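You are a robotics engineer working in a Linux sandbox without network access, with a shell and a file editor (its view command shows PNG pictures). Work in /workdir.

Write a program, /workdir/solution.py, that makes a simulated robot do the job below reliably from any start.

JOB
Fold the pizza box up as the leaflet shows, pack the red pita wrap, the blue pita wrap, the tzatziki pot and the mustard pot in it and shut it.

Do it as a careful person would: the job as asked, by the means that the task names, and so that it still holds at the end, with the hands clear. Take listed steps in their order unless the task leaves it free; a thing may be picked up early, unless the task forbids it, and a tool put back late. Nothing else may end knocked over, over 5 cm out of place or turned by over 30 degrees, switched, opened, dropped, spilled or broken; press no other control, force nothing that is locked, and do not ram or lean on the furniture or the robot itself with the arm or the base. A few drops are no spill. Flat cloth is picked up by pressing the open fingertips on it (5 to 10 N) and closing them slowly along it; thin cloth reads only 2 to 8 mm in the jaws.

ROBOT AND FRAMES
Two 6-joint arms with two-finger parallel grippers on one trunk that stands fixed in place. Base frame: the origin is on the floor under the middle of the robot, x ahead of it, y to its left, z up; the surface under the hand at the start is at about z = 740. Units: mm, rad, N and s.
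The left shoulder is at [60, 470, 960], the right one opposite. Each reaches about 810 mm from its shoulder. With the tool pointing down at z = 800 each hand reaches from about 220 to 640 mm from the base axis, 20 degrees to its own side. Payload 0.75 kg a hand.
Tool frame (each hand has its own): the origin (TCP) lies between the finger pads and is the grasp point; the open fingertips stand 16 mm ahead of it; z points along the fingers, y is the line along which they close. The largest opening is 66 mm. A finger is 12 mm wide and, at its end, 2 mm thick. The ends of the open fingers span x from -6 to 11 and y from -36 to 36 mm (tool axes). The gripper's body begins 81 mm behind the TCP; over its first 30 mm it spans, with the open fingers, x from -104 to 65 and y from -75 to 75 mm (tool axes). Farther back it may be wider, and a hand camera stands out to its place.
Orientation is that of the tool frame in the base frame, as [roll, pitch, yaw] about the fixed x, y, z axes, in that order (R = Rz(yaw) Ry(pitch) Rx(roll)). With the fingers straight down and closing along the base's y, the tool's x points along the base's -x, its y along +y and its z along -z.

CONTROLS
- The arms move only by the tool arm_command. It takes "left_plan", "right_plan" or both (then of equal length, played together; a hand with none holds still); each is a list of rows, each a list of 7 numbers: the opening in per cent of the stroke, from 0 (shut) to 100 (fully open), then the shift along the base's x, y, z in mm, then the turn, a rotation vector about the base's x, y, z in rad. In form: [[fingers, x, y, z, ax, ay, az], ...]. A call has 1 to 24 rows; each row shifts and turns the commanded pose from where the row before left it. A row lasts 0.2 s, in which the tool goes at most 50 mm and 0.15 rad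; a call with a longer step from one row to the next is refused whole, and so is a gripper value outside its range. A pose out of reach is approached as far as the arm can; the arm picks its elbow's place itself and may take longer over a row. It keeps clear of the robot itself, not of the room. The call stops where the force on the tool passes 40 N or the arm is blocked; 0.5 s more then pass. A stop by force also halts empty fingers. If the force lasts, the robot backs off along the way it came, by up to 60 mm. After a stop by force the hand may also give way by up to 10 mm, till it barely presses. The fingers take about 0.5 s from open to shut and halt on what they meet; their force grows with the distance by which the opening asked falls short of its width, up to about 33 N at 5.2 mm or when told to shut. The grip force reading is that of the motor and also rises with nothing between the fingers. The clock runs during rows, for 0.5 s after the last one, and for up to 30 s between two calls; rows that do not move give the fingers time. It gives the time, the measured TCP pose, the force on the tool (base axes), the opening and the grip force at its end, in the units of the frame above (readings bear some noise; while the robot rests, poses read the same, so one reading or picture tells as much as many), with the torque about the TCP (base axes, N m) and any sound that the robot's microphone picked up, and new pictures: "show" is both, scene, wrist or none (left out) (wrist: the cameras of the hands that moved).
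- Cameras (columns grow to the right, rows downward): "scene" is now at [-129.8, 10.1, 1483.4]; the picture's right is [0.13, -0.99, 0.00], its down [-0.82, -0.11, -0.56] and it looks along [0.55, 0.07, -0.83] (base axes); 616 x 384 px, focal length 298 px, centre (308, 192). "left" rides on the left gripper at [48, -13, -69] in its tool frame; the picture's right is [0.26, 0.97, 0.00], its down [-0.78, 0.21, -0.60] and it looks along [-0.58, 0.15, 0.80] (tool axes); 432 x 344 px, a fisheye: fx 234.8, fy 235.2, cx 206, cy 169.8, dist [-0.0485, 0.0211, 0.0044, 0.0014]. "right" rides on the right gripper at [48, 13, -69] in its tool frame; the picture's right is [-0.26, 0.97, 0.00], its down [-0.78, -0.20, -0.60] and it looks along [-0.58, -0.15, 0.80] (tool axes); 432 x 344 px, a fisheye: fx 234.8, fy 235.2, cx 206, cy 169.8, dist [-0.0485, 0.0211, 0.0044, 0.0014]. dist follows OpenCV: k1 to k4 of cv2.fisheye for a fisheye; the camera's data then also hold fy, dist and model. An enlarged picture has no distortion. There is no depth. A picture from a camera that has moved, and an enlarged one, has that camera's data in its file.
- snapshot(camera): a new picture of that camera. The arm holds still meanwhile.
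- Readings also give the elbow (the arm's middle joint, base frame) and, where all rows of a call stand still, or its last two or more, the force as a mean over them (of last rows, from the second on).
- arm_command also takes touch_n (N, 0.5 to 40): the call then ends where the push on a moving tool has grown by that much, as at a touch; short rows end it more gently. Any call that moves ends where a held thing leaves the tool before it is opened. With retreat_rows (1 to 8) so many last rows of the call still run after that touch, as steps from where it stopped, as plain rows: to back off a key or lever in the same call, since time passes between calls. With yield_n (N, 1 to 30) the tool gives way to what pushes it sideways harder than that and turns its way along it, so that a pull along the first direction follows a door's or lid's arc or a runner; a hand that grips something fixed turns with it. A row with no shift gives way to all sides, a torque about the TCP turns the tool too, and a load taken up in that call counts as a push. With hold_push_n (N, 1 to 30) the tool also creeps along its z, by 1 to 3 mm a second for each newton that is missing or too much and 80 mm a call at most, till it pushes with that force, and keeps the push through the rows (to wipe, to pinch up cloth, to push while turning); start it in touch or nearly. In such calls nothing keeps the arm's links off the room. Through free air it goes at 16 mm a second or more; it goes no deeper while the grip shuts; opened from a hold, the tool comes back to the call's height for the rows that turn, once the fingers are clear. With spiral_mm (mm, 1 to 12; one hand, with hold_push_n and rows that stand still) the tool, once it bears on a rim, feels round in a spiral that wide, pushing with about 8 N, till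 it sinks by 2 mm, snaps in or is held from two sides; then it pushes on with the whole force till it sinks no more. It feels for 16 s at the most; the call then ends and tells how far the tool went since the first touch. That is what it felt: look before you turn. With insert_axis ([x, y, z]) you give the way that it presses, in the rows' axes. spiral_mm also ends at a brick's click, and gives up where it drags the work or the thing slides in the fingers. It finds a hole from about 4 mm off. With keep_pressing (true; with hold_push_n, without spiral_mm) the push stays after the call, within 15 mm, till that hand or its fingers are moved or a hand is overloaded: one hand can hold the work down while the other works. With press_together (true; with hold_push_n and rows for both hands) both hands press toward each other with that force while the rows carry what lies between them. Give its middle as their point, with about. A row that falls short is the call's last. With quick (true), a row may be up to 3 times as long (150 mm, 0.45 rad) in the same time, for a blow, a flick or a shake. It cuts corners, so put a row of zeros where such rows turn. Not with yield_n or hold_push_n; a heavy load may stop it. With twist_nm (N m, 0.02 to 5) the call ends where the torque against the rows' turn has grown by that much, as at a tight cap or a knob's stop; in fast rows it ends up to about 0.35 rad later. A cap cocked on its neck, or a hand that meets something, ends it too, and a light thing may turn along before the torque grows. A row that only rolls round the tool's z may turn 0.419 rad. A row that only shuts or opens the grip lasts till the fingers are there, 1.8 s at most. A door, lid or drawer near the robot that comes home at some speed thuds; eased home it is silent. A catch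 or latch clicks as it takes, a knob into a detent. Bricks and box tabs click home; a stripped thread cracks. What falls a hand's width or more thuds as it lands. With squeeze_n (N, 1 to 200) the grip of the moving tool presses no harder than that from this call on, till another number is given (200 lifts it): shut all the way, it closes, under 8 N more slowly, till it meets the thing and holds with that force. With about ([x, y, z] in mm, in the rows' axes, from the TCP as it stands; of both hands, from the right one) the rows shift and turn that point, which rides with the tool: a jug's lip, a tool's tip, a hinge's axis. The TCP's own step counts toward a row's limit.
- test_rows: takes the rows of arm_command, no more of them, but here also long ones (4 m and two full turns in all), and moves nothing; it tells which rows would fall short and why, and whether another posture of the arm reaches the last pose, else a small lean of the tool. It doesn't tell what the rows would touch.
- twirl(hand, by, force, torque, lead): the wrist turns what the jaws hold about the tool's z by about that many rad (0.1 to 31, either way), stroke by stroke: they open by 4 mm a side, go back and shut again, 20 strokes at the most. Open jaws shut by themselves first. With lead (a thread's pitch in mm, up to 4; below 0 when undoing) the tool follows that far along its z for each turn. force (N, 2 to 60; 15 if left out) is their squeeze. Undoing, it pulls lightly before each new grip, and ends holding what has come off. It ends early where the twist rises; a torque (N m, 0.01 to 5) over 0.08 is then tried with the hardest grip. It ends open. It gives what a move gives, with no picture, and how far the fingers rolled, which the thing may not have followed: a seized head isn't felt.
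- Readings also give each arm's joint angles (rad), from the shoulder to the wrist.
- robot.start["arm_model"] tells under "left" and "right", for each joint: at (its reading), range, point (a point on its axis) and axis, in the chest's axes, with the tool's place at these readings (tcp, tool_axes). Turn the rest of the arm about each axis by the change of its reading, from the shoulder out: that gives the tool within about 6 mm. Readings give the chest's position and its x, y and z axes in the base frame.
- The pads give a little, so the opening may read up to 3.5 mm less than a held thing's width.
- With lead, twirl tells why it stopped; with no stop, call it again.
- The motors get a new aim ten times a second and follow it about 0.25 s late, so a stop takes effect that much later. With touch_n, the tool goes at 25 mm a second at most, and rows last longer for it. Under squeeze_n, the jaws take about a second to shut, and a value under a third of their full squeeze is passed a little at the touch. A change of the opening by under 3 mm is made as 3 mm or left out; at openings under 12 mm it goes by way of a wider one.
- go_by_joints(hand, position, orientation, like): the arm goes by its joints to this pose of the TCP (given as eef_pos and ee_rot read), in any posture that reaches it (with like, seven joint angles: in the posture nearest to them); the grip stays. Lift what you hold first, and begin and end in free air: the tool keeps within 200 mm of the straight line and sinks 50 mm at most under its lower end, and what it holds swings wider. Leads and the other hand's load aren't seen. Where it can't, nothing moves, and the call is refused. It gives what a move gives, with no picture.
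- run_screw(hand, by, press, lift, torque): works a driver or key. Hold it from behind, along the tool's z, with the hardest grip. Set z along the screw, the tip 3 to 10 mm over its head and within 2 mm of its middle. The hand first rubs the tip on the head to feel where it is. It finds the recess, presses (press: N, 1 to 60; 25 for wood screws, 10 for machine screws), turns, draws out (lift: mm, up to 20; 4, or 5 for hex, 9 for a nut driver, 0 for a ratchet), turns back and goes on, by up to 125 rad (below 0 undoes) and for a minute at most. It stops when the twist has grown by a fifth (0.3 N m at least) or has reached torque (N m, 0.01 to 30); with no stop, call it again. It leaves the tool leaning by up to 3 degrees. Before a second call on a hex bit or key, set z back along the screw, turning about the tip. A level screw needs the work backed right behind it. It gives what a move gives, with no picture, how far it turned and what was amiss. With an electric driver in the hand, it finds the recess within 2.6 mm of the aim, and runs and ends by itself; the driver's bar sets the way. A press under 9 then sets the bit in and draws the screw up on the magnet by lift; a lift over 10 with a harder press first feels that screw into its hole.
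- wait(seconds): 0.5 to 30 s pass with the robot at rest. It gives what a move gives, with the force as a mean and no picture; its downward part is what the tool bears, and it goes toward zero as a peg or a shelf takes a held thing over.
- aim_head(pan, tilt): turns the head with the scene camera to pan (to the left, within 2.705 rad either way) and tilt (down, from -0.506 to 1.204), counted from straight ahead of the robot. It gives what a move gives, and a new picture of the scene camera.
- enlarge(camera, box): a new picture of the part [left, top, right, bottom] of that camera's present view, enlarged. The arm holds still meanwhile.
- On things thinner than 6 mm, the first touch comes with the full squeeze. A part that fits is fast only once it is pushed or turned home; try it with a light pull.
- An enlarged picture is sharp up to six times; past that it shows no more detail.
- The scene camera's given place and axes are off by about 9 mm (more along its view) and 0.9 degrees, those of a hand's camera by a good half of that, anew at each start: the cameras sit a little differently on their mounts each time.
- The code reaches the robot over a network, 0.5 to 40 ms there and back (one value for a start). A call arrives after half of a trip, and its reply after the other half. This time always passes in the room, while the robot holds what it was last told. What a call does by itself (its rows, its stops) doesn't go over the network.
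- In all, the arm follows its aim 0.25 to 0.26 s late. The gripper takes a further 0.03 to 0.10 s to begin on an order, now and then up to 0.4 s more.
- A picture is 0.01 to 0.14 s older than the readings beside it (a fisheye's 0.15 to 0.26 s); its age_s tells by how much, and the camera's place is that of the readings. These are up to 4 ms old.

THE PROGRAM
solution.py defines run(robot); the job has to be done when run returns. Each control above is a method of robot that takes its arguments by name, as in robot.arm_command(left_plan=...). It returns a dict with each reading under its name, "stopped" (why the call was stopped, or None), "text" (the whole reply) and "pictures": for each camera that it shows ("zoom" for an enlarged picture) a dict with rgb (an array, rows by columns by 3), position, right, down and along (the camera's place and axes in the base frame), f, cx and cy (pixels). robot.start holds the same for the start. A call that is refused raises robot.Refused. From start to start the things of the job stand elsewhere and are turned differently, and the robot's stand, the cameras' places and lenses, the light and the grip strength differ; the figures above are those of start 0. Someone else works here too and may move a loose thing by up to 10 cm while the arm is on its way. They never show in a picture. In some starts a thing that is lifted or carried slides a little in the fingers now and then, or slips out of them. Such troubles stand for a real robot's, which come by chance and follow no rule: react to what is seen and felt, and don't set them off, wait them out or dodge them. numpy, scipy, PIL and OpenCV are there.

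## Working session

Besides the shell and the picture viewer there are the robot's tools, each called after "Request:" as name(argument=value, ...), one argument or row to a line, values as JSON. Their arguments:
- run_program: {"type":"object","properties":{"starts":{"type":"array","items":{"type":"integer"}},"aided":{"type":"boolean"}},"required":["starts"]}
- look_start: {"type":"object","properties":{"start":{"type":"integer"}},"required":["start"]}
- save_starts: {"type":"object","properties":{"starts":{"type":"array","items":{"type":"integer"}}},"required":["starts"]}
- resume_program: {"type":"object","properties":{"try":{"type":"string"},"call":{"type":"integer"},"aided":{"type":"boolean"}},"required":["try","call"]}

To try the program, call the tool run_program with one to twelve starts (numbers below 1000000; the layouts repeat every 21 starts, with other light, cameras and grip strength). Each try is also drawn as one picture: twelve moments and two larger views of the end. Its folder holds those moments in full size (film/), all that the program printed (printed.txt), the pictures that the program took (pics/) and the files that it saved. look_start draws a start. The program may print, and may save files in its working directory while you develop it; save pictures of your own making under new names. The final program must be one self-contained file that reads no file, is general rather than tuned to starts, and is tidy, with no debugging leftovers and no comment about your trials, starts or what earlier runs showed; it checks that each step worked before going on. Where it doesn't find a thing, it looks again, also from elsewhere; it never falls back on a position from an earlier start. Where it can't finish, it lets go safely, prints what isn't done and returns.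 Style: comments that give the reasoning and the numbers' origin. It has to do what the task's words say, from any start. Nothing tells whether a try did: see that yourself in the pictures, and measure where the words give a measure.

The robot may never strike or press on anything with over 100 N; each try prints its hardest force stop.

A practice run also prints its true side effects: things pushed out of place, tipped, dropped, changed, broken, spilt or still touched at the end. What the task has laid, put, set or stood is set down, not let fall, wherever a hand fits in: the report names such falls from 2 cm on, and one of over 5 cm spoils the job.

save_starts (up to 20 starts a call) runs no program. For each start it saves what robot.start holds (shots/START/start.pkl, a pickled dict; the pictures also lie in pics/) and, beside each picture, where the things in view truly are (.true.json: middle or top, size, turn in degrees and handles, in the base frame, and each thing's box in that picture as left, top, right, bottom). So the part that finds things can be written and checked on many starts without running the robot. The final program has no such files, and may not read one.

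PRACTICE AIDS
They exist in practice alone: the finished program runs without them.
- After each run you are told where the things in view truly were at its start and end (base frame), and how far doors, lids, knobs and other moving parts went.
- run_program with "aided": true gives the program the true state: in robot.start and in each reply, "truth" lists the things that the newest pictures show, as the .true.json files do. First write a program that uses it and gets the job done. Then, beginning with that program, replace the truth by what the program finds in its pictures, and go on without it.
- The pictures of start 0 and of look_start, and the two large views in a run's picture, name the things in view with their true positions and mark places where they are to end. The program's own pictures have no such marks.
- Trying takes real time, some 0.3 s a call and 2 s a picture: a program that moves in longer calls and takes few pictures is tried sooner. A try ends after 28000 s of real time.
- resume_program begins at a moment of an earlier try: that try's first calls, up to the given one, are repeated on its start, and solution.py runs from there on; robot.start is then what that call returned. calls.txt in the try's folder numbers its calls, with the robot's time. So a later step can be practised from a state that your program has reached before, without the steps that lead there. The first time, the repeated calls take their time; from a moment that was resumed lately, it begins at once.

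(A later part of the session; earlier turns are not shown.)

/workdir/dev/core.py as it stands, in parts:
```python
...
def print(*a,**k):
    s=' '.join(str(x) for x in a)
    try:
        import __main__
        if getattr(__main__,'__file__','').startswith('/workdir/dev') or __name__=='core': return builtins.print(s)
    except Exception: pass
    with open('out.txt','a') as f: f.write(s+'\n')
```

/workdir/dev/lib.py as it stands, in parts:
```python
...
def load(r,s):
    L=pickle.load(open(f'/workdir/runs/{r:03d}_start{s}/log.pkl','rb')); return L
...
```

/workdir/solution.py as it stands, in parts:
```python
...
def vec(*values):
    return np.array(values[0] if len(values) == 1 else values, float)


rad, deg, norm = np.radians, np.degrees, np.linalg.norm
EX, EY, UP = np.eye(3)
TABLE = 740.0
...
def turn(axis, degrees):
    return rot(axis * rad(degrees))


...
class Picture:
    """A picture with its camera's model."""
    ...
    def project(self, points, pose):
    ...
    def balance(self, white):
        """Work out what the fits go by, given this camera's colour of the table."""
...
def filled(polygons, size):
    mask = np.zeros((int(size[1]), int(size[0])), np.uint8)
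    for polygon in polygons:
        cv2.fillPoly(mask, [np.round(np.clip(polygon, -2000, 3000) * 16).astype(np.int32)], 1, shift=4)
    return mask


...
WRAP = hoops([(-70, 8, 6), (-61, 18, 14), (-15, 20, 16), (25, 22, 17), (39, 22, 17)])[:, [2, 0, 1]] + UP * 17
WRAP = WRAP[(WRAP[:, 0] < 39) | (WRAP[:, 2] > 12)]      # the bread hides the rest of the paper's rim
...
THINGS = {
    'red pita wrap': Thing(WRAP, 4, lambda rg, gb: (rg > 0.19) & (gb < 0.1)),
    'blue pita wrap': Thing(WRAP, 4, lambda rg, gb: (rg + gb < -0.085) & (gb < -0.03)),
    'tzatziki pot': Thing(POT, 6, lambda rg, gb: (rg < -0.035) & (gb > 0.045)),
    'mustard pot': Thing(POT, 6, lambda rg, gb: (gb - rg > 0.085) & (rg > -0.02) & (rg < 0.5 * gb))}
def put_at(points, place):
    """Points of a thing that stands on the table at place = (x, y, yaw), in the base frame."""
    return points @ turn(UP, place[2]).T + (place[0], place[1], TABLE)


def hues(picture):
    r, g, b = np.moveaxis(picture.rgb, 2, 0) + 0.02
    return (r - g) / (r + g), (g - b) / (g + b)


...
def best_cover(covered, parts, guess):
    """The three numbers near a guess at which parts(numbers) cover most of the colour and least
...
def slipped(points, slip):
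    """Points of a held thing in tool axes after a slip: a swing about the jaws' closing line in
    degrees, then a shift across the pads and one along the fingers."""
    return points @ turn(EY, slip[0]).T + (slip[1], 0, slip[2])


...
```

```bash
cd /workdir; cat src/c_arms.py src/d_watch.py src/h_run.py; sed -n 1,75p src/e_bench.py
```

```text
# ------------------------------------------------------------------------------ moving

class Setback(Exception):
    """A step went wrong in a way that another attempt may mend."""


# Where a hand is truly to be, its opening, and the force with which it is to push (a vector
# in the base frame). None keeps what was asked before.
Aim = namedtuple('Aim', 'p R gap push', defaults=(None,) * 4)
NO_PUSH, NOTHING = np.zeros(3), np.zeros((0, 3))

# The joints as measured by loading them: stiffness in N m/rad, sag under the arm's own weight
# in rad per metre of lever, and the dead band of their friction.
STIFFNESS = vec(190, 230, 200, 75, 200, 20)
SAG = rad(vec(0, 3.1, 0.8, 1.9, 4.5, 0))
DEAD_BAND = rad(vec(0.15, 0.42, 0.35, 0.2, 0.28, 0.1))
SHOULDER_DEAD_BAND = rad(1.475)     # more of it per metre of lever


class Arms:
    """Takes the hands to true poses. The rows of arm_command are relative to a command that the
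    soft joints never quite reach, so that command is kept track of here and is set ahead of
    the aim by the sag, the friction and the give under the force wanted."""

    def __init__(self, robot, state):
        self.robot, self.state, self.reply = robot, state, robot.start
        self.clicks = 0
        self.carried = None     # a thing, the hand that has it, and the aim at which it can be put down
        if RESUME: self.aim = {}; return  #D
        self.aim, self.command, self.play = {}, {}, {}
        for hand in SIDE:
            self.aim[hand] = Aim(gap=min(self.gap(hand), STROKE))
            self.start_over(hand)

    def call(self, control, **arguments):
        try:
            reply = getattr(self.robot, control)(**arguments)
        except self.robot.Refused as refusal:
            raise Setback(f'{control} was refused: {refusal}')
        if 'left_eef_pos' in reply:
            self.reply = reply
        self.clicks += str(reply.get('heard')).count('click')
        record(self, control, arguments, reply)  #D
        return reply

    def wait(self, seconds):
        self.call('wait', seconds=seconds)

    def gap(self, hand):
        return self.reply[hand + '_finger_gap']

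    def pose(self, hand):
        """True pose of the TCP."""
        return forward(hand, inverse(hand, *read_pose(self.reply, hand)) + values(self.state, OFFSET[hand]))

    def lag(self, hand):
        return self.aim[hand].p - self.pose(hand)[0]

    def start_over(self, hand):
        """A stop sets the commands of both hands to where they were, and they have sagged since."""
        self.aim[hand] = Aim(*self.pose(hand), self.aim[hand].gap, NO_PUSH)
        self.play[hand] = np.full(6, 0.4)
        self.command[hand] = self.command_for(hand, inverse(hand, *self.pose(hand)), NO_PUSH)

    def trim(self, hand):
        """Put what a hand in free air is off its aim down to the command; the next row mends it."""
        (p, R), aim, (command_p, command_R) = self.pose(hand), self.aim[hand], self.command[hand]
        self.command[hand] = command_p + p - aim.p, R @ aim.R.T @ command_R

    def command_for(self, hand, q, push):
        J, R = forward(hand, q, jacobian=True), forward(hand, q)[1]
        # The weight is taken to act 110 mm behind the TCP.
        lever = -(J[2] - 110 * np.cross(J[3:].T, R[:, 2])[:, 2]) / 1000
        band = DEAD_BAND + SHOULDER_DEAD_BAND * lever[1] * np.eye(6)[1]
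        give = J[:3].T @ push / 1000 / STIFFNESS
        return forward(hand, q + give - SAG * lever + band * self.play[hand] - values(self.state, OFFSET[hand]))

    def rows_to(self, hand, goal, count):
        """Rows that take a hand in a straight line from its aim to the goal."""
        start, rows = self.aim[hand], []
        swing, q = rotvec(goal.R @ start.R.T), inverse(hand, start.p, start.R)
        for k in np.arange(1, count + 1) / count:
            before, q = q, inverse(hand, start.p + k * (goal.p - start.p), rot(k * swing) @ start.R)
            if q is None or before is None or (q < JOINT_MIN).any() or (q > JOINT_MAX).any() or norm(q - before) > 1.5:
                raise Setback(f'the {hand} hand cannot reach {goal.p.round()}')
            push = start.push + k * (goal.push - start.push)
            # A joint sticks on the side it last came from; under load it creeps off it.
            self.play[hand] = np.clip((q - before) / rad(0.04) if push.any()
                                      else self.play[hand] + (q - before) / rad(0.1), -1, 1)
            (p0, R0), (p1, R1) = self.command[hand], self.command_for(hand, q, push)
            self.command[hand] = p1, R1
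            rows.append(np.r_[100 * goal.gap / STROKE, p1 - p0, rotvec(R1 @ R0.T)])
        self.aim[hand] = goal
        return rows

    def plan(self, paths, step, swing):
        """Rows for each hand along its path of aims, at most step mm and swing rad a row. Each
        comes with the aims that it is heading for."""
        plan = []
        for i in range(max(map(len, paths.values()))):
            goals, count = {}, 1
            for hand, path in paths.items():
                now = self.aim[hand]
                goal = Aim(*(old if new is None else new for old, new in zip(now, path[min(i, len(path) - 1)])))
                goals[hand] = goal._replace(gap=np.clip(goal.gap, 0, STROKE))
                needed = max(norm(goal.p - now.p) / step, norm(rotvec(goal.R @ now.R.T)) / swing,
                             norm(goal.push - now.push) / 6)
                count = max(count, int(np.ceil(needed - 1e-6)))
            for rows in zip(*[self.rows_to(hand, goal, count) for hand, goal in goals.items()]):
                # The corrections may have lengthened a row beyond the limit of 50 mm and 0.15 rad.
                parts = 1 + int(max(max(norm(row[1:4]) / 49, norm(row[4:]) / 0.148) for row in rows))
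                part = {hand: np.r_[row[0], row[1:] / parts].tolist() for hand, row in zip(goals, rows)}
                plan += [(part, dict(self.aim))] * parts
        return plan

    def move(self, paths, step=25, swing=0.1, **options):
        """Move one hand or both, each through its list of aims."""
        before = dict(self.aim), dict(self.command), dict(self.play)
        try:
            plan = self.plan(paths, step, swing)
        except Setback:
            self.aim, self.command, self.play = before
            raise
        for first in range(0, len(plan), 24):
            rows = {hand + '_plan': [row[hand] for row, _ in plan[first:first + 24]] for hand in paths}
            reply = self.call('arm_command', **rows, **options)
            trouble = reply['stopped'] or ('out of reach' in reply['text'] and 'a pose was out of reach')
            if trouble:
                for hand in SIDE if reply['stopped'] else paths:
                    self.start_over(hand)
                slip = re.search(r'row (\d+).*left the tool', trouble)
                if self.carried or not slip:
                    raise Setback(trouble)
                # The robot takes card that gives way between the fingers for a thing that it has lost.
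                rest = plan[first + int(slip[1]) - 1:]
                return self.move({hand: [aims[hand] for _, aims in rest] for hand in SIDE}, step, swing, **options)

    def go(self, hand, *aims, **options):
        self.move({hand: list(aims)}, **options)

    def lift(self, hand, by):
        self.go(hand, Aim(push=NO_PUSH), Aim(self.aim[hand].p + UP * by), step=12)

    def cross(self, goals, height, obstacles=NOTHING):
        """Rise to the height over the table and go straight to above the goals. The hand turns as
        its joints allow, not the shortest way. It keeps 50 mm above the obstacles' points within
        130 mm, which is room for a leaning hand with a wrap in it."""
        def raised(p):
            near = obstacles[norm(obstacles[:, :2] - p[:2], axis=1) < 130]
            return vec(*p[:2], max(p[2], TABLE + height, *near[:, 2] + 50))

        paths = {}
        for hand, goal in goals.items():
            now = self.aim[hand]
            a, b = raised(now.p), raised(goal.p)
            # An arm that is stretched draws in as it rises.
            inward = unit((SHOULDER[hand] - a) * (1, 1, 0))
            a = next((a + inward * d for d in range(0, 101, 10) if slack(hand, a + inward * d, now.R) > -0.03), a)
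            qa, qb = inverse(hand, a, now.R), inverse(hand, b, goal.R)
            if qa is None or qb is None:
                raise Setback(f'the {hand} hand cannot pass that high')
            count = 1 + int(max(np.abs(qb - qa).max() / 0.12, norm(b - a) / 35))
            paths[hand] = [Aim(a, push=NO_PUSH)]
            for k in np.arange(1, count + 1) / count:
                paths[hand].append(Aim(raised(a + k * (b - a)), forward(hand, qa + k * (qb - qa))[1], goal.gap))
        self.move(paths, step=42, swing=0.14)

    def descend(self, goals):
        """Come straight down to the goals, mending the error twice on the way."""
        self.move({hand: [Aim(goal.p + UP * dz, goal.R, goal.gap) for dz in (30, 26, 20, 15)]
                   for hand, goal in goals.items()}, step=42, swing=0.14)
        for hand in goals:
            self.trim(hand)
        self.move({hand: [goal._replace(push=NO_PUSH)] for hand, goal in goals.items()}, step=4)
        note(self, 'landed', *[(h, self.lag(h)) for h in goals if norm(self.lag(h)) > 2.5], quiet=True)  #D
        for hand in goals:
            self.trim(hand)

    def park(self, *hands, height=130, obstacles=NOTHING):
        """Put hands where they hide nothing on the table from the scene camera."""
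        self.cross({hand: Aim(vec(330, 470 * SIDE[hand], 950), tool((0, 1))) for hand in hands}, height, obstacles)


# ------------------------------------------------------------------------------ watching

# Pans and tilts from which the scene camera has the whole table in view.
HEAD_AIMS = (0.08, 0.95), (0.16, 0.9), (0, 1)


class Watch:
    """Keeps the state up to date with the cameras."""

    def __init__(self, arms):
        self.arms, self.state = arms, arms.state
        self.loose = {}     # for each crease that may have moved, by about how much
        self.scene = self.white = None
        self.hand_white, self.turns = {}, 0

    def turn_head(self):
        """Turn to the next of the head's aims."""
        pan, tilt = HEAD_AIMS[self.turns % len(HEAD_AIMS)]
        self.turns += 1
        self.scene = Picture('scene', self.arms.call('aim_head', pan=pan, tilt=tilt)['pictures']['scene'])
        self.white = table_white(self.scene, self.state)

    def enlarged(self, points, margin):
        """A picture of the part of the scene that holds the points, with a margin in mm."""
        around = vec(points)[:, None] + margin * vec([1, 1, 0], [1, -1, 0], [-1, 1, 0], [-1, -1, 0])
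        uv = self.scene.project(around.reshape(-1, 3), self.scene.pose(self.state))
        size = self.scene.size
        half = size / 2 * np.clip((np.ptp(uv, axis=0) / size).max(), 1 / 6, 1)     # sharp up to six times
        middle = np.clip((uv.min(0) + uv.max(0)) / 2, half, size - half)
        reply = self.arms.call('enlarge', camera='scene', box=[int(v) for v in (*(middle - half), *(middle + half))])
        return Picture('scene', reply['pictures']['zoom']).balance(self.white)

    def from_hand(self, hand):
        picture = Picture(hand, self.arms.call('snapshot', camera=hand)['pictures'][hand], self.arms.reply)
        return picture.balance(self.hand_white[hand]) if hand in self.hand_white else picture

    def table(self):
        return self.enlarged([(x, y, TABLE) for x in (200, 760) for y in (-560, 660)], 0)

    def other_views(self):
        """More pictures of the table: its quarters enlarged, then through the hands' cameras."""
        for x, y in product((320, 620), (-280, 360)):
            yield self.enlarged([(x, y, TABLE)], 330)
        for hand, x, y in product(SIDE, (330, 470), (450, 150)):
            self.arms.cross({hand: Aim(vec(x, y * SIDE[hand], TABLE + 220), tool((0, 1)))}, 220)
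            self.arms.wait(0.5)
            picture = self.from_hand(hand)
            self.arms.park(hand, height=220)
            yield picture

    def box_picture(self, state):
        return self.enlarged(np.vstack([face[1] for face in faces(state, UP).values()]), 35)

    def follow(self, state, creases):
        """Fit the box from a first guess to a new picture, after reading off the creases named, each
        from its candidate angles. Keeps the result, and says so, only if most of the outline fits."""
        picture, spread = self.box_picture(state), {'x': 8, 'y': 8, 'yaw': 2, **self.loose}
        state, (share,) = fit([picture], state, spread, (16, 10, 6, 4, 3, 3))
        if creases:
            for name in 2 * list(creases):
                state[name] = crease_angle(picture, state, name, creases[name])
            state, (share,) = fit([picture], state, spread, (10, 6, 4, 3, 3))
        if share > 0.64:
            self.state.update(state)
        report(self, share, creases)  #D
        return share > 0.64

    def look(self, creases=()):
        """Bring the box's place up to date. If it is not where it was, search the whole table."""
        if not self.follow(self.state, creases):
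            found = search_box(self.table(), self.state, self.state['yaw'] + np.arange(-40, 41, 4))
            if not self.follow(found, creases):
                raise Setback('the box is not to be seen as expected')

    def survey_poses(self, hand, count=14):
        """Poses over the hand's part of the table, leaning and rolled every way so that each
        joint's offset shows, from which its camera sees much of the blank's outline."""
        start = self.arms.robot.start
        camera = Picture(hand, start['pictures'][hand], start)
        outline = np.vstack([points for name, (_, points, _) in faces(self.state, UP).items()
                             if name.endswith(('side', 'ear', 'wing', 'flap', 'inner wall'))])
        draw, poses = np.random.default_rng(0).uniform, []
        for roll in np.linspace(-110, 110, count):
            best = (0,)
            for _ in range(60):
                p = vec(draw(290, 540), draw(-20, 330) if hand == 'left' else draw(-300, 60), TABLE + draw(90, 190))
                out = unit((p - SHOULDER[hand]) * (1, 1, 0))
                across = np.cross(UP, out)
                R = axes(out * draw(-0.1, 0.8) + across * draw(-0.5, 0.5) - UP, across) @ turn(UP, roll)
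                if min(slack(hand, p + UP * dz, R) for dz in (0, 40)) > 0.1 and min(surroundings(p, R)) > 0:
                    camera.joints = inverse(hand, p, R)
                    uv = camera.project(outline, camera.pose({}))
                    # The fingers hide most of the picture's lower half.
                    best = max(best, (draw(0.6, 1) * (camera.shows(uv, 15) & (uv[:, 1] < 200)).sum(), p, R),
                               key=lambda entry: entry[0])
            if best[0]:
                poses.append(Aim(*best[1:], STROKE))
        return poses

    def survey(self):
        """Calibrate cameras and arms on the flat blank. It has to lie still meanwhile."""
        self.state.update(search_box(self.table(), self.state, range(-180, 180, 4)))
        arms, scene, views = self.arms, [self.box_picture(self.state)], []
        self.state.update(fit(scene, self.state, {'x': 10, 'y': 10, 'yaw': 3}, (25, 16, 10))[0])
        for hand in SIDE:
            pictures = []
            for pose in self.survey_poses(hand):
                arms.cross({hand: pose}, 130)
                arms.go(hand, pose, Aim(), Aim())
                pictures.append(self.from_hand(hand))
            arms.park(hand)
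            self.hand_white[hand] = hand_white(pictures, self.state)
            views += [picture.balance(self.hand_white[hand]) for picture in pictures]
        scene.append(self.box_picture(self.state))
        state, shares = calibrate(scene, views, self.state)
        note(arms, 'survey', vec(shares).round(1), *[deg(values(state, OFFSET[h])) for h in SIDE])  #D
        if min(shares[:2]) < 0.6 or np.percentile(shares[2:], 25) < 0.5:
            raise Setback('the pictures of the blank do not agree')
        self.state.update(state)
        for hand in SIDE:
            arms.aim[hand] = Aim(*arms.pose(hand), *arms.aim[hand][2:])


def steps(job):
    """The job in order: what each step does, the step and its arguments."""
    sides = 'near', 'far'
    return [('look the blank over', job.look_around),
            ('make room', job.move_to, TRAY_PLACE),
            *((f'lift the {side} side', job.pry_side, side) for side in sides),
            *((f'fold the {side} side', job.fold_side, side) for side in sides),
            *((f'fold the {side} {end} ear', job.fold_ear, side, end) for end in ('front', 'back') for side in sides),
            ('raise the front wall', job.raise_front),
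            ('roll the front wall over', job.roll_front),
            ('latch the tabs', job.latch),
            ('fold the back wall', job.tip_up),
            *((f'lift the {name}', job.raise_edge, name) for name in ('lid flap', 'far wing', 'near wing')),
            *((f'fold the {side} wing', job.fold_wing, side) for side in ('far', 'near')),
            ('fold the lid flap', job.fold_flap),
            ('lower the tray', job.lower_tray),
            *((f'pack the {name}', job.pack, name) for name in THINGS),
            ('shut the lid', job.shut)]


def run(robot):
    job = Folder(robot)
    job = resumed(job)  #D
    todo = steps(job)
    todo = rest(todo)  #D
    while todo and job.insist(*todo[0]):
        todo.pop(0)
    if todo:
        job.let_go_safely()
        print('Not done:', ', '.join(step[0] for step in todo))
    dump()  #D


# ------------------------------------------------------------------------------ touching the box

def finger_points(finger, gap):
    """Points along the edges of one finger (1 or -1, its side along the tool's y) or of the shut
    pair (0), in tool axes. A finger is a wedge that widens from its tip."""
    back = np.arange(0, 60, 1.5)
    thick = 2 + 0.39 * back
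    ys = (finger * gap / 2 + 0 * thick, finger * (gap / 2 + thick)) if finger else (-thick, thick)
    return np.vstack([np.c_[2 + a * (5 + 0.3 * back), y, 16 - back] for a in (-1, 0, 1) for y in ys])


def against(name, angles, spot, R, finger=0, gap=0, sink=0):
    """Where in the box frame the TCP is when a finger touches a panel's outer face, its tip over
    a spot of the flat blank, and the way that it then pushes. With sink, the spot is on the
    free edge and the finger bears on that edge, its tip so much lower."""
    panel_R, panel_t = placed(name, angles)
    points, normal = finger_points(finger, gap) @ R.T, panel_R[:, 2]
    target = panel_R @ vec(*spot, 0) + panel_t
    p = target - R @ (TIP + EY * finger * gap / 2)
    if sink:
        p = p + R[:, 2] * min(sink, (p + points)[:, 2].min() - 3) / -R[2, 2]
        level, offsets = unit(normal * (1, 1, 0)), points + p - target
        p = p - level * (offsets[np.abs(offsets[:, 2]) < 2] @ level).max()
    flat, corners = (points + p - panel_t) @ panel_R, PANELS[name].corners
    over = ((flat[:, :2] > corners.min(0) - 0.1) & (flat[:, :2] < corners.max(0) + 0.1)).all(1)
    depth = flat[over, 2].max() if over.any() else 0
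    return p - normal * (max(depth, 0) if sink else depth), normal


def on_card(R):
    """Height of the shut fingertips' middle when their lowest corner stands on flat card."""
    return CARD + 5 * abs(R[2, 0]) + 2 * abs(R[2, 1])


# Where the box's floor is to lie, and from which Y to which that matters.
Place = namedtuple('Place', 'x y ends')
# Where the box's floor lies while its tray is folded and while its lid is: there both arms
# reach all that they must with their wrists off the platform and off the leaflet.
TRAY_PLACE, LID_PLACE = Place(405, 146, (150, -150)), Place(413, 80, (100, -300))
NEAR_PLACE = Place(405, 68, (100, -100))    # as near to the right shoulder as will also do for the lid


class Bench:
    """What all steps share: poses in the box's frame, holding and dragging it, trying again."""

    def __init__(self, robot):
        self.state = {'x': 400.0, 'y': 100.0, 'yaw': 0.0}   # about the table's middle, till it is seen
        self.arms = Arms(robot, self.state)
        self.watch = Watch(self.arms)
        self.held_at = None     # where the right hand pins the box to the table

    def aim(self, p, R, gap=0, push=NO_PUSH, point=TIP):
        """The aim that puts a point of the tool at p. All is given in the box frame."""
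        box_R, origin = box_frame(self.state)
        return Aim(origin + box_R @ (vec(p) - R @ point), box_R @ R, gap, box_R @ push)

    def on(self, name, angles, spot, R, force=0, finger=0, gap=0, sink=0, off=0):
        """The aim that has a finger push on a panel (see against), or stay off it by some mm."""
        p, normal = against(name, angles, spot, R, finger, gap, sink)
        return self.aim(p - normal * off, R, gap, normal * force, point=np.zeros(3))

    def where(self, hand, point=TIP):
        """Where a point of the tool is in the box frame."""
        (p, R), (box_R, origin) = self.arms.pose(hand), box_frame(self.state)
        return (p + R @ point - origin) @ box_R

    def angle(self, name):
        return self.state.get(name, 0)

    def tipped(self):
        """Whether the tray stands on its back wall."""
        return self.angle('tray') > 45
```

```bash
cd /workdir; cat dev/x_slip.py; cat dev/held.py; cat dev/slipdata.py; cat /tmp/t5.py; cat /tmp/t4.py; cat src/z_debug.py
```

```text
def inhand(job, name, hand, tag):
    arms = job.arms; job.watch.from_hand(hand); t = _TRUTH.get(name)
    p, R = arms.pose(hand)
    s = f"in={(vec(t['centre']) - p) @ R} tilt={t['tilt']} z={t['centre'][2]:.0f}" if t and t['i'] == len(_LOG) else 'unseen'
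    note(arms, '  held', tag, f"g={arms.gap(hand)} F={arms.reply[hand + '_grip_force']}", s)
def run(robot):
    job = Folder(robot); arms = job.arms
    job.insist('look the blank over', job.look_around)
    overview = job.watch.table()
    for name in THINGS: job.find(name, overview)
    check = job.check_grip
    def logged(name, hand): inhand(job, name, hand, ''); check(name, hand)
    job.check_grip = logged
    for k, squeeze in enumerate(SQ):
        for name in list(THINGS)[:2]:
            THINGS[name] = THINGS[name]._replace(squeeze=squeeze)
            note(arms, '== carry', name, squeeze)
            try:
                overview = job.watch.table(); job.find(name, overview)
                free = distances(1 - filled([to_cells(put_at(RIMS[n][0], values(job.state, ('x', 'y', 'yaw')))) for n in PANELS], MAP_SIZE))
                target = job.bare_place(name, overview, free) if k == 0 else job.places[name] * (0, 0, 1) + (*HOME[name][:2], 0)
                HOME.setdefault(name, target)
                grip = job.take(name, target); hand = grip.hand
                mid = grip_at(vec(400, 250 * SIDE[hand], 0), grip.putting, grip.lean, 0)
                arms.cross({hand: mid}, 85, job.obstacles(name)); logged(name, hand)
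                down = grip_at(target, grip.putting, grip.lean, 0)
                arms.cross({hand: down}, 85, job.obstacles(name)); logged(name, hand)
                arms.carried = name, hand, down; job.set_down(); job.places[name] = target
                arms.park(hand, height=85, obstacles=job.obstacles(None))
            except Setback as e:
                note(arms, 'SETBACK', str(e)[:90])
                for _ in range(3):
                    with suppress(Setback): job.recover(); break
    dump()
HOME = {}
import sys,re
for s in sys.argv[2:]:
    print('---',s); line=''
    for l in open(f'/workdir/runs/{int(sys.argv[1]):03d}_start{s}/out.txt'):
        l=re.sub(r' +',' ',l.strip()); n=l.split()[0]
        if '== carry' in l: print(line); line=n+' '+l.split()[4]+' '+l.split()[-1]+':'
        elif ' wrist ' in l: m=re.search(r'(left|right) (\(.*?\)).*err (\[.*?\])',l); line+=f' {m[2]}' if m else ''
        elif 'held g=' in l:
            m=re.search(r'g=(\S+) F=(\S+) (?:in=\[(.*?)\] tilt=(\S+))?',l); line+=f' | {float(m[1]):.0f} F{m[2]} '+(','.join(f'{float(x):.0f}' for x in m[3].split())+f' t{m[4]}' if m[3] else 'unseen')
        elif 'SETBACK' in l: line+=' !!'+l.split('SETBACK')[1][:22].replace('stopped in ','')+(' LEFT' if 'left the tool' in l else '')
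    print(line)
exec(open('/workdir/dev/heldset.py').read())
from multiprocessing import Pool
run = int(sys.argv[1]); H = held_set(run, sys.argv[2:])
def white(s, hand):
    L = next(h['L'] for h in H if h['s']==s); rep = lambda n: next(x['r'] for x in L[n::-1] if x and 'left_eef_pos' in x['r'])
    pics = [Picture(hand, e['r']['pictures'][hand], rep(i)) for i, e in enumerate(L[:96]) if e['name']=='snapshot' and e['kw']['camera']==hand]
    return hand_white(pics, L[-1]['state'])
Wh = {(s, hand): white(s, hand) for s in sys.argv[2:] for hand in SIDE}
def one(i):
    h = H[i]; L = h['L']; st = h['state']; hand = h['hand']; t = h['t']
    if not t: return None
    k = next(k for k in range(h['n']-1, 0, -1) if L[k]['kw'].get('squeeze_n') in (4, 5, 6, 7))
    dp, dR = L[k]['aim'][hand][:2]
    e = L[h['before']-1]; P = Picture(hand, e['r']['pictures'][hand], next(x['r'] for x in L[h['before']-1::-1] if 'left_eef_pos' in x['r']))
    t0 = next(x for x in e['r']['truth'] if x['name']==h['name'])
    P.balance(table_white(P, st, t0['centre'][:2], (100,100)))
    place, _ = fit_thing(P, st, h['name'], t0['centre'][:2], [t0['yaw']+90, t0['yaw']-90])
    p, R = forward(hand, inverse(hand, *read_pose(h['reply'], hand)) + values(st, OFFSET[hand]))
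    return dict(s=h['s'], n=h['n'], name=h['name'], hand=hand, data=h['pic'].data, reply={k: v for k, v in h['reply'].items() if k != 'pictures'}, white=Wh[h['s'], hand], state=st, place=place, dp=dp, dR=dR, p=p, R=R, t=t, grip=k)
with Pool(2) as P: out = [o for o in P.map(one, range(len(H))) if o]
pickle.dump(out, open(f'/workdir/dev/slip{run}.pkl','wb')); print(len(out))
import sys, pickle, time; sys.path.insert(0,'/workdir')
from solution import *
from multiprocessing import Pool
D = pickle.load(open(f'/workdir/dev/slip{sys.argv[1]}.pkl','rb'))
def fit2(picture, state, name, points, p, R):
    mask = THINGS[name].colour(*1.4 * vec(hues(picture))) & (picture.rgb.max(2) > 0.1)
    mask = cv2.morphologyEx(np.uint8(cv2.blur(np.float32(mask), (5, 5)) > 0.5), cv2.MORPH_OPEN, np.ones((9, 9)))
    count, labels = cv2.connectedComponents(cv2.dilate(mask, np.ones((9, 9))))
    v, u = np.nonzero(mask * (labels == np.bincount(labels[mask > 0]).argmax()))
    seen = np.c_[u, v]; pose = picture.pose(state)
    a = rad(np.arange(0, 360, 10)); ways = vec(np.cos(a), np.sin(a))
    reach = (seen @ ways).max(0)
    def misfit(slip):
        uv = picture.project((points @ turn(EY, slip[0]).T + slip[1:]) @ R.T + p, pose)
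        uv = np.clip(uv, 0, picture.size - 1)
        return np.r_[(uv @ ways).max(0) - reach, slip[1] * W, slip[2] * W]
    from scipy.optimize import least_squares
    r = min((least_squares(misfit, vec(s, 0, 0, 4), loss='soft_l1', f_scale=3, diff_step=None) for s in (-60, -30, 0, 30, 60)), key=lambda r: r.cost)
    return r.x, r.cost
W = float(sys.argv[2])
def one(i):
    d = D[i]; P = Picture(d['hand'], d['data'], d['reply']).balance(d['white'])
    local = (put_at(WRAP, d['place'])-d['dp'])@d['dR']; t1=time.time()
    slip, cost = fit2(P, d['state'], d['name'], local, d['p'], d['R'])
    mv = lambda x: x @ turn(EY, slip[0]).T + slip[1:]
    c = mv((vec(*d['place'][:2], TABLE+17) - d['dp']) @ d['dR']); true = (vec(d['t']['centre']) - d['p']) @ d['R']
    full = (put_at(whole(d['name']), d['place'])-d['dp'])@d['dR']
    return d['s'], d['n'], slip, c, true, d['t']['tilt'], (mv(full) @ d['R'].T + d['p'])[:,2].min() - d['t']['foot_top_z'][0], cost, time.time()-t1, d['grip'], d['name']
with Pool(2) as P: out = P.map(one, range(len(D)))
for o in out:
    if abs(o[2][0])>7 or o[2][3]>7 or o[4][2]>8 or (o[5] or 0)>5 or abs(o[3][2]-o[4][2])>6: print(*o[:6], f'low err {o[6]:.0f} cost {o[7]:.0f}')
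for nm in ('red','blue'):
    O=[o for o in out if nm in o[10]]
    E = np.array([o[3]-o[4] for o in O]); print(nm, 'err', E.mean(0), E.std(0), 'swing', np.percentile([o[2][0] for o in O],[2,10,50,90,98]), 'low', np.percentile([o[6] for o in O],[2,10,50,90,98]), 'time', np.mean([o[8] for o in O]))
first = {}
Df = []
for o in out:
    b = first.setdefault((o[0], o[9]), o)
    if b is not o: Df.append([o[2][0]-b[2][0], (o[3][2]-b[3][2])-(o[4][2]-b[4][2])])
print('differential swing, z err', np.percentile(Df,[0,5,50,95,100],axis=0).T)
import sys, pickle; sys.path.insert(0,'/workdir')
from solution import *
from PIL import Image
D = pickle.load(open('/workdir/dev/slip89.pkl','rb'))
pick = [(106,111),(106,152),(114,110),(114,158),(105,184),(108,112),(108,254),(108,382),(105,110),(114,108),(105,126),(108,148)]
out = Image.new('RGB',(324*4,258*3))
for i,k in enumerate(pick):
    d = next(d for d in D if (int(d['s']),d['n'])==k)
    P = Picture(d['hand'], d['data'], d['reply']).balance(d['white'])
    m = THINGS[d['name']].colour(*1.4*vec(hues(P))) & (P.rgb.max(2)>0.1)
    im = d['data']['rgb'].copy(); im[m] = im[m]*0.5 + (0,120,0)
    local = (put_at(WRAP, d['place'])-d['dp'])@d['dR']
    hull = cv2.convexHull(np.float32(P.project(local@d['R'].T+d['p'], P.pose(d['state'])))).astype(np.int32)
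    cv2.polylines(im,[hull],True,(255,255,0),1)
    out.paste(Image.fromarray(im).resize((324,258)),(324*(i%4),258*(i//4)))
out.save('/workdir/v/a.png')


import pickle as _pickle
np.set_printoptions(precision=1, suppress=True, linewidth=200)
_LOG, _TRUTH = [], {}
def _short(n): return ''.join(w[0] for w in n.split()[:-1]).upper() + n.split()[-1]
def _out(*a):
    with open('out.txt', 'a') as f: f.write(' '.join(f'{x:.1f}' if isinstance(x, float) else str(x) for x in a) + '\n')
def record(arms, control, arguments, reply):
    slim = {k: v for k, v in reply.items() if k != 'text'}
    _LOG.append(dict(name=control, kw=arguments, r=slim, t=arms.reply['time_s'], aim={h: tuple(a) for h, a in arms.aim.items()}, state=dict(arms.state)))
    for x in reply.get('truth') or []:
        n = x['name'].replace('pizza box ', '').replace('left', 'far').replace('right', 'near').replace('lid wing', 'wing')
        _TRUTH[n] = dict(x, i=len(_LOG))
    if reply.get('heard'): note(arms, 'HEARD', reply['heard'])
    if reply.get('stopped'): note(arms, 'STOP', reply['stopped'][:150])
def note(arms, *a, quiet=False):
    if not (quiet and len(a) == 1): _out(f"#{len(_LOG)} {arms.reply['time_s']:.0f}s", *a)
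def report(watch, share, creases):
    s = watch.state; b = _TRUTH.get('pizza box'); fresh = {n: x for n, x in _TRUTH.items() if x['i'] == len(_LOG)}
    e = vec(s['x'] - b['centre'][0], s['y'] - b['centre'][1], s['yaw'] - b['yaw'] % 360 + 180) if 'pizza box' in fresh and b['tilt'] < 5 else ''
    t = lambda n: f"/{fresh[n]['now']:.0f}" if n in fresh else ''
    note(watch.arms, ' look' + '!' * bool(creases), vec(s['x'], s['y'], s['yaw']), f'q={share:.2f}', e,
         *[f"{_short(n)}={s.get(n, 0):.0f}{t(n)}" for n in CREASES + ['tray'] if n in creases or (n in fresh and abs(fresh[n]['now'] - s.get(n, 0) - s.get('tray', 0) * (n == 'back wall')) > 9)])
def dump(): _pickle.dump(_LOG, open('log.pkl', 'wb'))
def truth_of(name, place):
    t = _TRUTH.get(name)
    if not t or place is None: return ''
    return f"err {place[:2] - t['centre'][:2]} {(place[2] - t['yaw']) % 180 - 90 if 'wrap' in name else 0:.0f} z={t['centre'][2]} tilt={t['tilt']}"
def angles(arms, tag=''):
    note(arms, ' ', tag, *[f"{_short(n)}={x['now']:.0f}" for n, x in _TRUTH.items() if x['i'] == len(_LOG) and abs(x.get('now', 0)) > 4])
def peek(job, name):
    if not job.arms.robot.start.get('truth'): return ''
    job.watch.box_picture(job.state)
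    return ' '.join(f"{_short(n)}={x['now']:.0f}" for n, x in _TRUTH.items() if x['i'] == len(_LOG) and 'now' in x and (n == name or (not name and abs(x['now']) > 4)))
def wrist_check(job, hand):
    s, (q,) = fit([job.watch.from_hand(hand)], job.state, {'x': 4, 'y': 4, 'yaw': 0.5}, (25, 16, 10, 6, 4))
    return f"wrist={values(s, ('x', 'y', 'yaw')) - values(job.state, ('x', 'y', 'yaw'))} q={q:.1f}"
RESUME, UNTIL, FROM, _MARKS, _AT = None, None, None, {}, {}
def mark(job, what):
    robot, job.arms.robot = job.arms.robot, None
    reply, job.arms.reply = job.arms.reply, {k: v for k, v in job.arms.reply.items() if k != 'pictures'}
    scene = job.watch.scene; job.watch.scene = None
    if scene: _MARKS['scene'] = scene.data
    if what in [s[0] for s in steps(job)]: _AT['step'] = what
    _MARKS[len(_LOG)] = _pickle.dumps(_plain((_AT['step'], what, {k: v for k, v in vars(job).items() if k not in ('arms', 'watch')}, vars(job.arms), {k: v for k, v in vars(job.watch).items() if k != 'arms'})))
    job.arms.robot, job.arms.reply, job.watch.scene = robot, reply, scene
    if what not in [s[0] for s in steps(job)]: note(job.arms, 'MARK', what)
    _pickle.dump(_MARKS, open('marks.pkl', 'wb'))
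def _plain(x):
    if isinstance(x, Aim): return ('AIM', *x)
    if isinstance(x, dict): return {k: _plain(v) for k, v in x.items()}
    if isinstance(x, tuple): return tuple(_plain(v) for v in x)
    return x
def _typed(x):
    if isinstance(x, tuple) and len(x) == 5 and isinstance(x[0], str) and x[0] == 'AIM': return Aim(*x[1:])
    if isinstance(x, dict): return {k: _typed(v) for k, v in x.items()}
    if isinstance(x, tuple): return tuple(_typed(v) for v in x)
    return x
def resumed(job):
    if RESUME:
        folder, n = RESUME; M = _pickle.load(open(f'/workdir/runs/{folder}/marks.pkl', 'rb')); robot = job.arms.robot
        _AT['step'], _AT['what'], a, b, c = _typed(_pickle.loads(M[n]))
        vars(job).update(a); vars(job.arms).update(b); vars(job.watch).update(c)
        job.arms.robot = robot; job.arms.state = job.watch.state = job.state; job.watch.scene = Picture('scene', M['scene'])
        _LOG.extend([None] * n)
        if 'tipped' in job.state: job.state['tray'] = job.state.pop('tipped'); job.watch.loose.pop('tipped', 0)
        if FROM: _AT['step'] = _AT['what'] = FROM
    return job
def rest(todo):
    names = [s[0] for s in todo]
    todo = todo[names.index(_AT['step']) if RESUME else 0:names.index(UNTIL) + 1 if UNTIL else None]
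    if RESUME and _AT['what'] != _AT['step']: todo[0] = (todo[0][0], getattr(todo[0][1].__self__, _AT['what']))
    return todo
```

```bash
cd /workdir; sed -n 165,212p src/e_bench.py; bash dev/mk.sh >/dev/null; python3 /tmp/t4.py; grep -n "def let_go_safely" -A16 src/*.py; grep -n "def shut" -A30 src/g_fold.py
```

```text
        self.held_at = 'left'
        note(self.arms, f'wall grip {self.arms.gap("left")}')  #D
        # The doubled wall reads 8 or 9 mm.
        if not 5 < self.arms.gap('left') < 14:
            raise Setback('the front wall is not in the hand')
        self.watch.look()

    def release_wall(self):
        arms = self.arms
        arms.go('left', *[Aim(gap=30, push=NO_PUSH)] * 3, Aim(arms.aim['left'].p + 46 * UP), step=10, squeeze_n=200)
        self.held_at = None
        arms.park('left')

    def shift_tray(self, place):
        """Slide the folded box to a place by its front wall."""
        self.grip_wall()
        self.state.update(x=place.x, y=place.y, yaw=0.0)
        self.arms.go('left', self.on_wall(0), Aim(), step=5, swing=0.02)
        self.release_wall()
        self.watch.look()

    def withdraw(self, *hands):
        """Let go, draw the fingers back along themselves and park."""
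        if ('left' if self.held_at == 'left' else 'right') in hands:
            self.held_at = None
        for hand in hands:
            aim = self.arms.aim[hand]
            if aim.p[2] < TABLE + 120 or aim.push.any():
                opening = [Aim(gap=self.arms.gap(hand) + 12)] * 3 * bool(self.arms.gap(hand) > aim.gap + 2)
                self.arms.go(hand, Aim(push=NO_PUSH), *opening, Aim(aim.p - aim.R[:, 2] * 70), step=10, squeeze_n=200)
        self.arms.park(*hands, height=130 if self.tipped() else max(130, self.tallest() + 45))

    def recover(self):
        self.withdraw(*SIDE)

    def insist(self, what, step, *arguments, tries=5):
        """Do a step, which checks its own result, again till it has worked. Tells whether it has."""
        for attempt in range(tries):
            try:
                if attempt:
                    self.recover()
                note(self.arms, '==', what); mark(self, what)  #D
                step(*arguments)
                return True
            except Exception as setback:    # also one not foreseen must not leave a hand in the box
                print(f'{what}: {setback}')
                note(self.arms, 'SETBACK', what, str(setback)[:200] if isinstance(setback, Setback) else __import__('traceback').format_exc())  #D
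        return False
src/g_fold.py:455:    def let_go_safely(self):
src/g_fold.py-456-        for step in (self.recover, self.lower_tray) if self.tipped() else (self.recover,):
src/g_fold.py-457-            with suppress(Exception):
src/g_fold.py-458-                step()
src/g_fold.py-459-        with suppress(Exception):
src/g_fold.py-460-            self.withdraw(*SIDE)
src/g_fold.py-461-
src/g_fold.py-462-    def lower_tray(self):
src/g_fold.py-463-        """Let the tray down again, with the lid pinned so that it cannot fall."""
src/g_fold.py-464-        def on_lid(tilt, force=0, angle=0):
src/g_fold.py-465-            R = leaning((0.3, 0.95), tilt)
src/g_fold.py-466-            p = 0, -106.5 - 95 * np.cos(rad(angle)), on_card(R) + 95 * np.sin(rad(angle))
src/g_fold.py-467-            return self.aim(p, R, 0, -UP * force)
src/g_fold.py-468-
src/g_fold.py-469-        arms = self.arms
src/g_fold.py-470-        if self.tipped():
src/g_fold.py-471-            self.reach(right=lambda: on_lid(35, angle=5))
570:    def shut(self):
571-        """Shut the lid with the wings and the flap inside, and see that it stays so."""
572-        arms = self.arms
573-        self.read('back wall', 'lid', low=-3, high=94)
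574-        (self.raise_lid if self.angle('lid') < 20 else self.regain_lid)()
575-        self.held_at = 'right'
576-        # This is where the lid springs to if it gets loose.
577-        self.expect({'back wall': 54, 'lid': 54})
578-        for _ in range(3):
579-            self.tuck_flap()
580-            self.swing_lid(172, 179, step=4)
581-            # A flap that stays outside holds the fingertips 8 mm up.
582-            if arms.lag('right')[2] > -4.5:
583-                break
584-            arms.go('right', self.on_lid(170), self.on_lid(155), self.on_lid(159, 2), step=5)
585-        else:
586-            raise Setback('the flap does not go in')
587-        arms.go('right', *[self.on_lid(180, 6)] * 4)
588-        arms.wait(SETTING_TIME)
589-        note(arms, f'lid pressed {self.where("right")} {peek(self, "")}')  #D
590-        arms.go('right', *(self.on_lid(swing) for swing in range(180, 99, -10)), step=8)
591-        self.held_at = None
592-        arms.park(*SIDE, height=260)
593-        arms.wait(10)
594-        pot = spot_thing(self.watch.table(), self.state, 'tzatziki pot')
595-        if pot is not None and norm(pot - values(self.state, ('x', 'y'))) < 100:
596-            raise Setback('the lid does not stay down')
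597-        self.expect({'back wall': 88, 'lid': 92}, 2)
598-        self.read('lid', low=30, high=96)
599-        angles(arms, 'END')  #D
600-        self.confirm('lid', 84)
```

View /workdir/v/a.png

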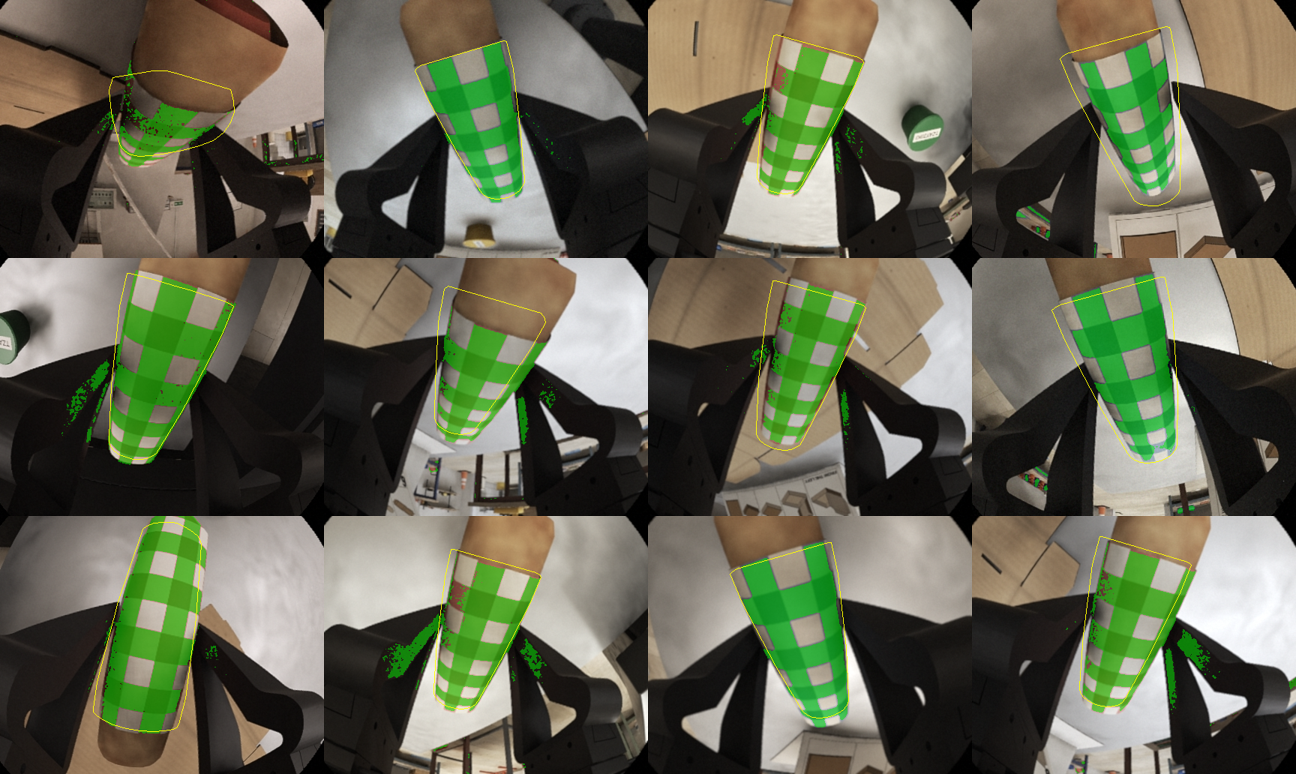

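```bash
cd /workdir; cat > /tmp/t6.py <<'E'
import sys, pickle, time; sys.path.insert(0,'/workdir')
from solution import *
from multiprocessing import Pool
D = pickle.load(open(f'/workdir/dev/slip{sys.argv[1]}.pkl','rb'))
TH = float(sys.argv[2]); MODE = sys.argv[3]
from scipy.optimize import least_squares
def fit2(picture, state, name, points, p, R):
    mask = THINGS[name].colour(*1.4 * vec(hues(picture))) & (picture.rgb.max(2) > TH)
    mask = cv2.morphologyEx(np.uint8(cv2.blur(np.float32(mask), (5, 5)) > 0.5), cv2.MORPH_OPEN, np.ones((9, 9)))
    count, labels = cv2.connectedComponents(cv2.dilate(mask, np.ones((9, 9))))
    v, u = np.nonzero(mask * (labels == np.bincount(labels[mask > 0]).argmax()))
    seen = np.c_[u, v]; pose = picture.pose(state)
    a = rad(np.arange(0, 360, 10)); ways = vec(np.cos(a), np.sin(a))
    reach = (seen @ ways).max(0)
    def misfit(slip):
        uv = picture.project((points @ turn(EY, slip[0]).T + slip[1:]) @ R.T + p, pose)
        uv = np.clip(uv, 0, picture.size - 1)
        return np.r_[(uv @ ways).max(0) - reach, slip[1] * 1, slip[2] * 1]
    r = min((least_squares(misfit, vec(s, 0, 0, 4), loss='soft_l1', f_scale=3, bounds=([-100,-20,-10,-15],[100,20,10,35])) for s in (-60, -30, 0, 30, 60)), key=lambda r: r.cost)
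    return r.x[[0,1,3]], r.cost
def fit1(picture, state, name, points, p, R):
    mask = THINGS[name].colour(*1.4 * vec(hues(picture))) & (picture.rgb.max(2) > TH)
    coloured, pose = cv2.blur(np.float32(mask), (3, 3)), picture.pose(state)
    def covered(points):
        hull = cv2.convexHull(np.float32(picture.project(points, pose)))
        return coloured[filled([hull[:, 0]], picture.size) > 0]
    c = [best_cover(covered, lambda slip: [slipped(points, slip) @ R.T + p], vec(swing, 0, 4)) for swing in range(-60, 61, 30)]
    return max(c, key=lambda found: found[1] * (abs(found[0][0]) < 100))
def one(i):
    d = D[i]; P = Picture(d['hand'], d['data'], d['reply']).balance(d['white'])
    local = (put_at(WRAP, d['place'])-d['dp'])@d['dR']; t1=time.time()
    slip, cost = (fit2 if MODE=='h' else fit1)(P, d['state'], d['name'], local, d['p'], d['R'])
    c = slipped((vec(*d['place'][:2], TABLE+17) - d['dp']) @ d['dR'], slip); true = (vec(d['t']['centre']) - d['p']) @ d['R']
    return d['s'], d['n'], slip, c, true, d['t']['tilt'], cost, time.time()-t1, d['grip'], d['name'], d['dR'][2,2]
with Pool(2) as P: out = P.map(one, range(len(D)))
for nm in ('red','blue'):
    O=[o for o in out if nm in o[9]]
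    E = np.array([o[3]-o[4] for o in O]); print(nm, 'err', np.median(E,0), E.std(0), 'swing', np.percentile([o[2][0] for o in O],[2,10,50,90,98]), 'time', np.mean([o[7] for o in O]))
    first = {}; Df = []
    for o in O:
        b = first.setdefault((o[0], o[8]), o)
        if b is not o: Df.append([o[2][0]-b[2][0], (o[3][2]-b[3][2])-(o[4][2]-b[4][2])])
    print('  differential swing, z err', *np.percentile(Df,[0,5,25,75,95,100],axis=0).T)
if len(sys.argv)>4:
    for o in out:
        if o[4][2]>8 or (o[5] or 0)>5 or abs(o[2][0]+8*('blue' in o[9]))>12: print(o[9][:3], *o[:6], f'{o[6]:.0f}')
E
for th in 0.1 0.2; do for m in h c; do echo == $th $m; python3 /tmp/t6.py 89 $th $m; done; done
```

```text
== 0.1 h
red err [-4.1 -2.5  5.9] [8.2 3.9 4.6] swing [-9.6 -8.9 -5.6  2.2 16.3] time 0.0797641244653153
  differential swing, z err [-10.9  -6.5  -1.    1.2   5.1   8.2] [-7.1 -2.4 -0.5  2.7  7.4 10.7]
blue err [-2.  -2.8 11.6] [4.6 1.2 3.1] swing [-16.1 -15.5 -12.7  -7.5  -2.1] time 0.07430930500445158
  differential swing, z err [-5.3 -0.9 -0.2  0.2  0.6  0.9] [-1.1 -0.7 -0.2  0.8  1.9  5. ]
== 0.1 c
red err [-0.6 -2.5 -0.2] [8.3 3.9 5.7] swing [-4.6 -2.8 -0.8  1.6 12.6] time 0.1196239223218944
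  differential swing, z err [-24.4  -1.6  -0.5   0.5   1.5   5.7] [-2.3 -1.8 -0.9  1.2  4.  39.9]
blue err [-1.4 -2.8 10. ] [4.2 1.2 3.4] swing [-11.6 -11.3  -9.3  -3.3   2.2] time 0.11862975099812383
  differential swing, z err [-5.1 -3.1 -0.8  0.4  1.6  2.7] [-3.2 -1.9 -0.8  1.6  4.1  7.7]
== 0.2 h
red err [-4.1 -2.5  7.3] [8.5 3.9 4.4] swing [-9.7 -9.1 -6.7 -4.1 16.2] time 0.07360232039673688
  differential swing, z err [-2.2 -1.5 -0.7  0.3  3.9  8.3] [-5.3 -2.4 -0.8  1.5  3.1  7.4]
blue err [-2.  -2.8 11.6] [4.6 1.2 3.1] swing [-16.2 -15.4 -12.7  -7.6  -2.1] time 0.06790081832719885
  differential swing, z err [-5.3 -0.9 -0.2  0.2  0.6  1. ] [-1.1 -0.7 -0.3  0.8  1.9  5. ]
== 0.2 c
red err [-1.1 -2.5  0.1] [8.4 3.9 6. ] swing [-4.4 -2.8 -0.8  1.6 12.5] time 0.12169215123947352
  differential swing, z err [-26.4  -1.2  -0.5   0.6   2.    4.9] [-6.  -2.6 -0.9  0.8  4.1 42.7]
blue err [-1.4 -2.8 10.2] [4.2 1.2 3.1] swing [-11.6 -11.2  -9.4  -3.5   2.6] time 0.11894894682842752
  differential swing, z err [-4.4 -2.8 -0.9  0.4  1.3  2.1] [-2.1 -1.2 -0.2  1.5  3.6  7.4]
```

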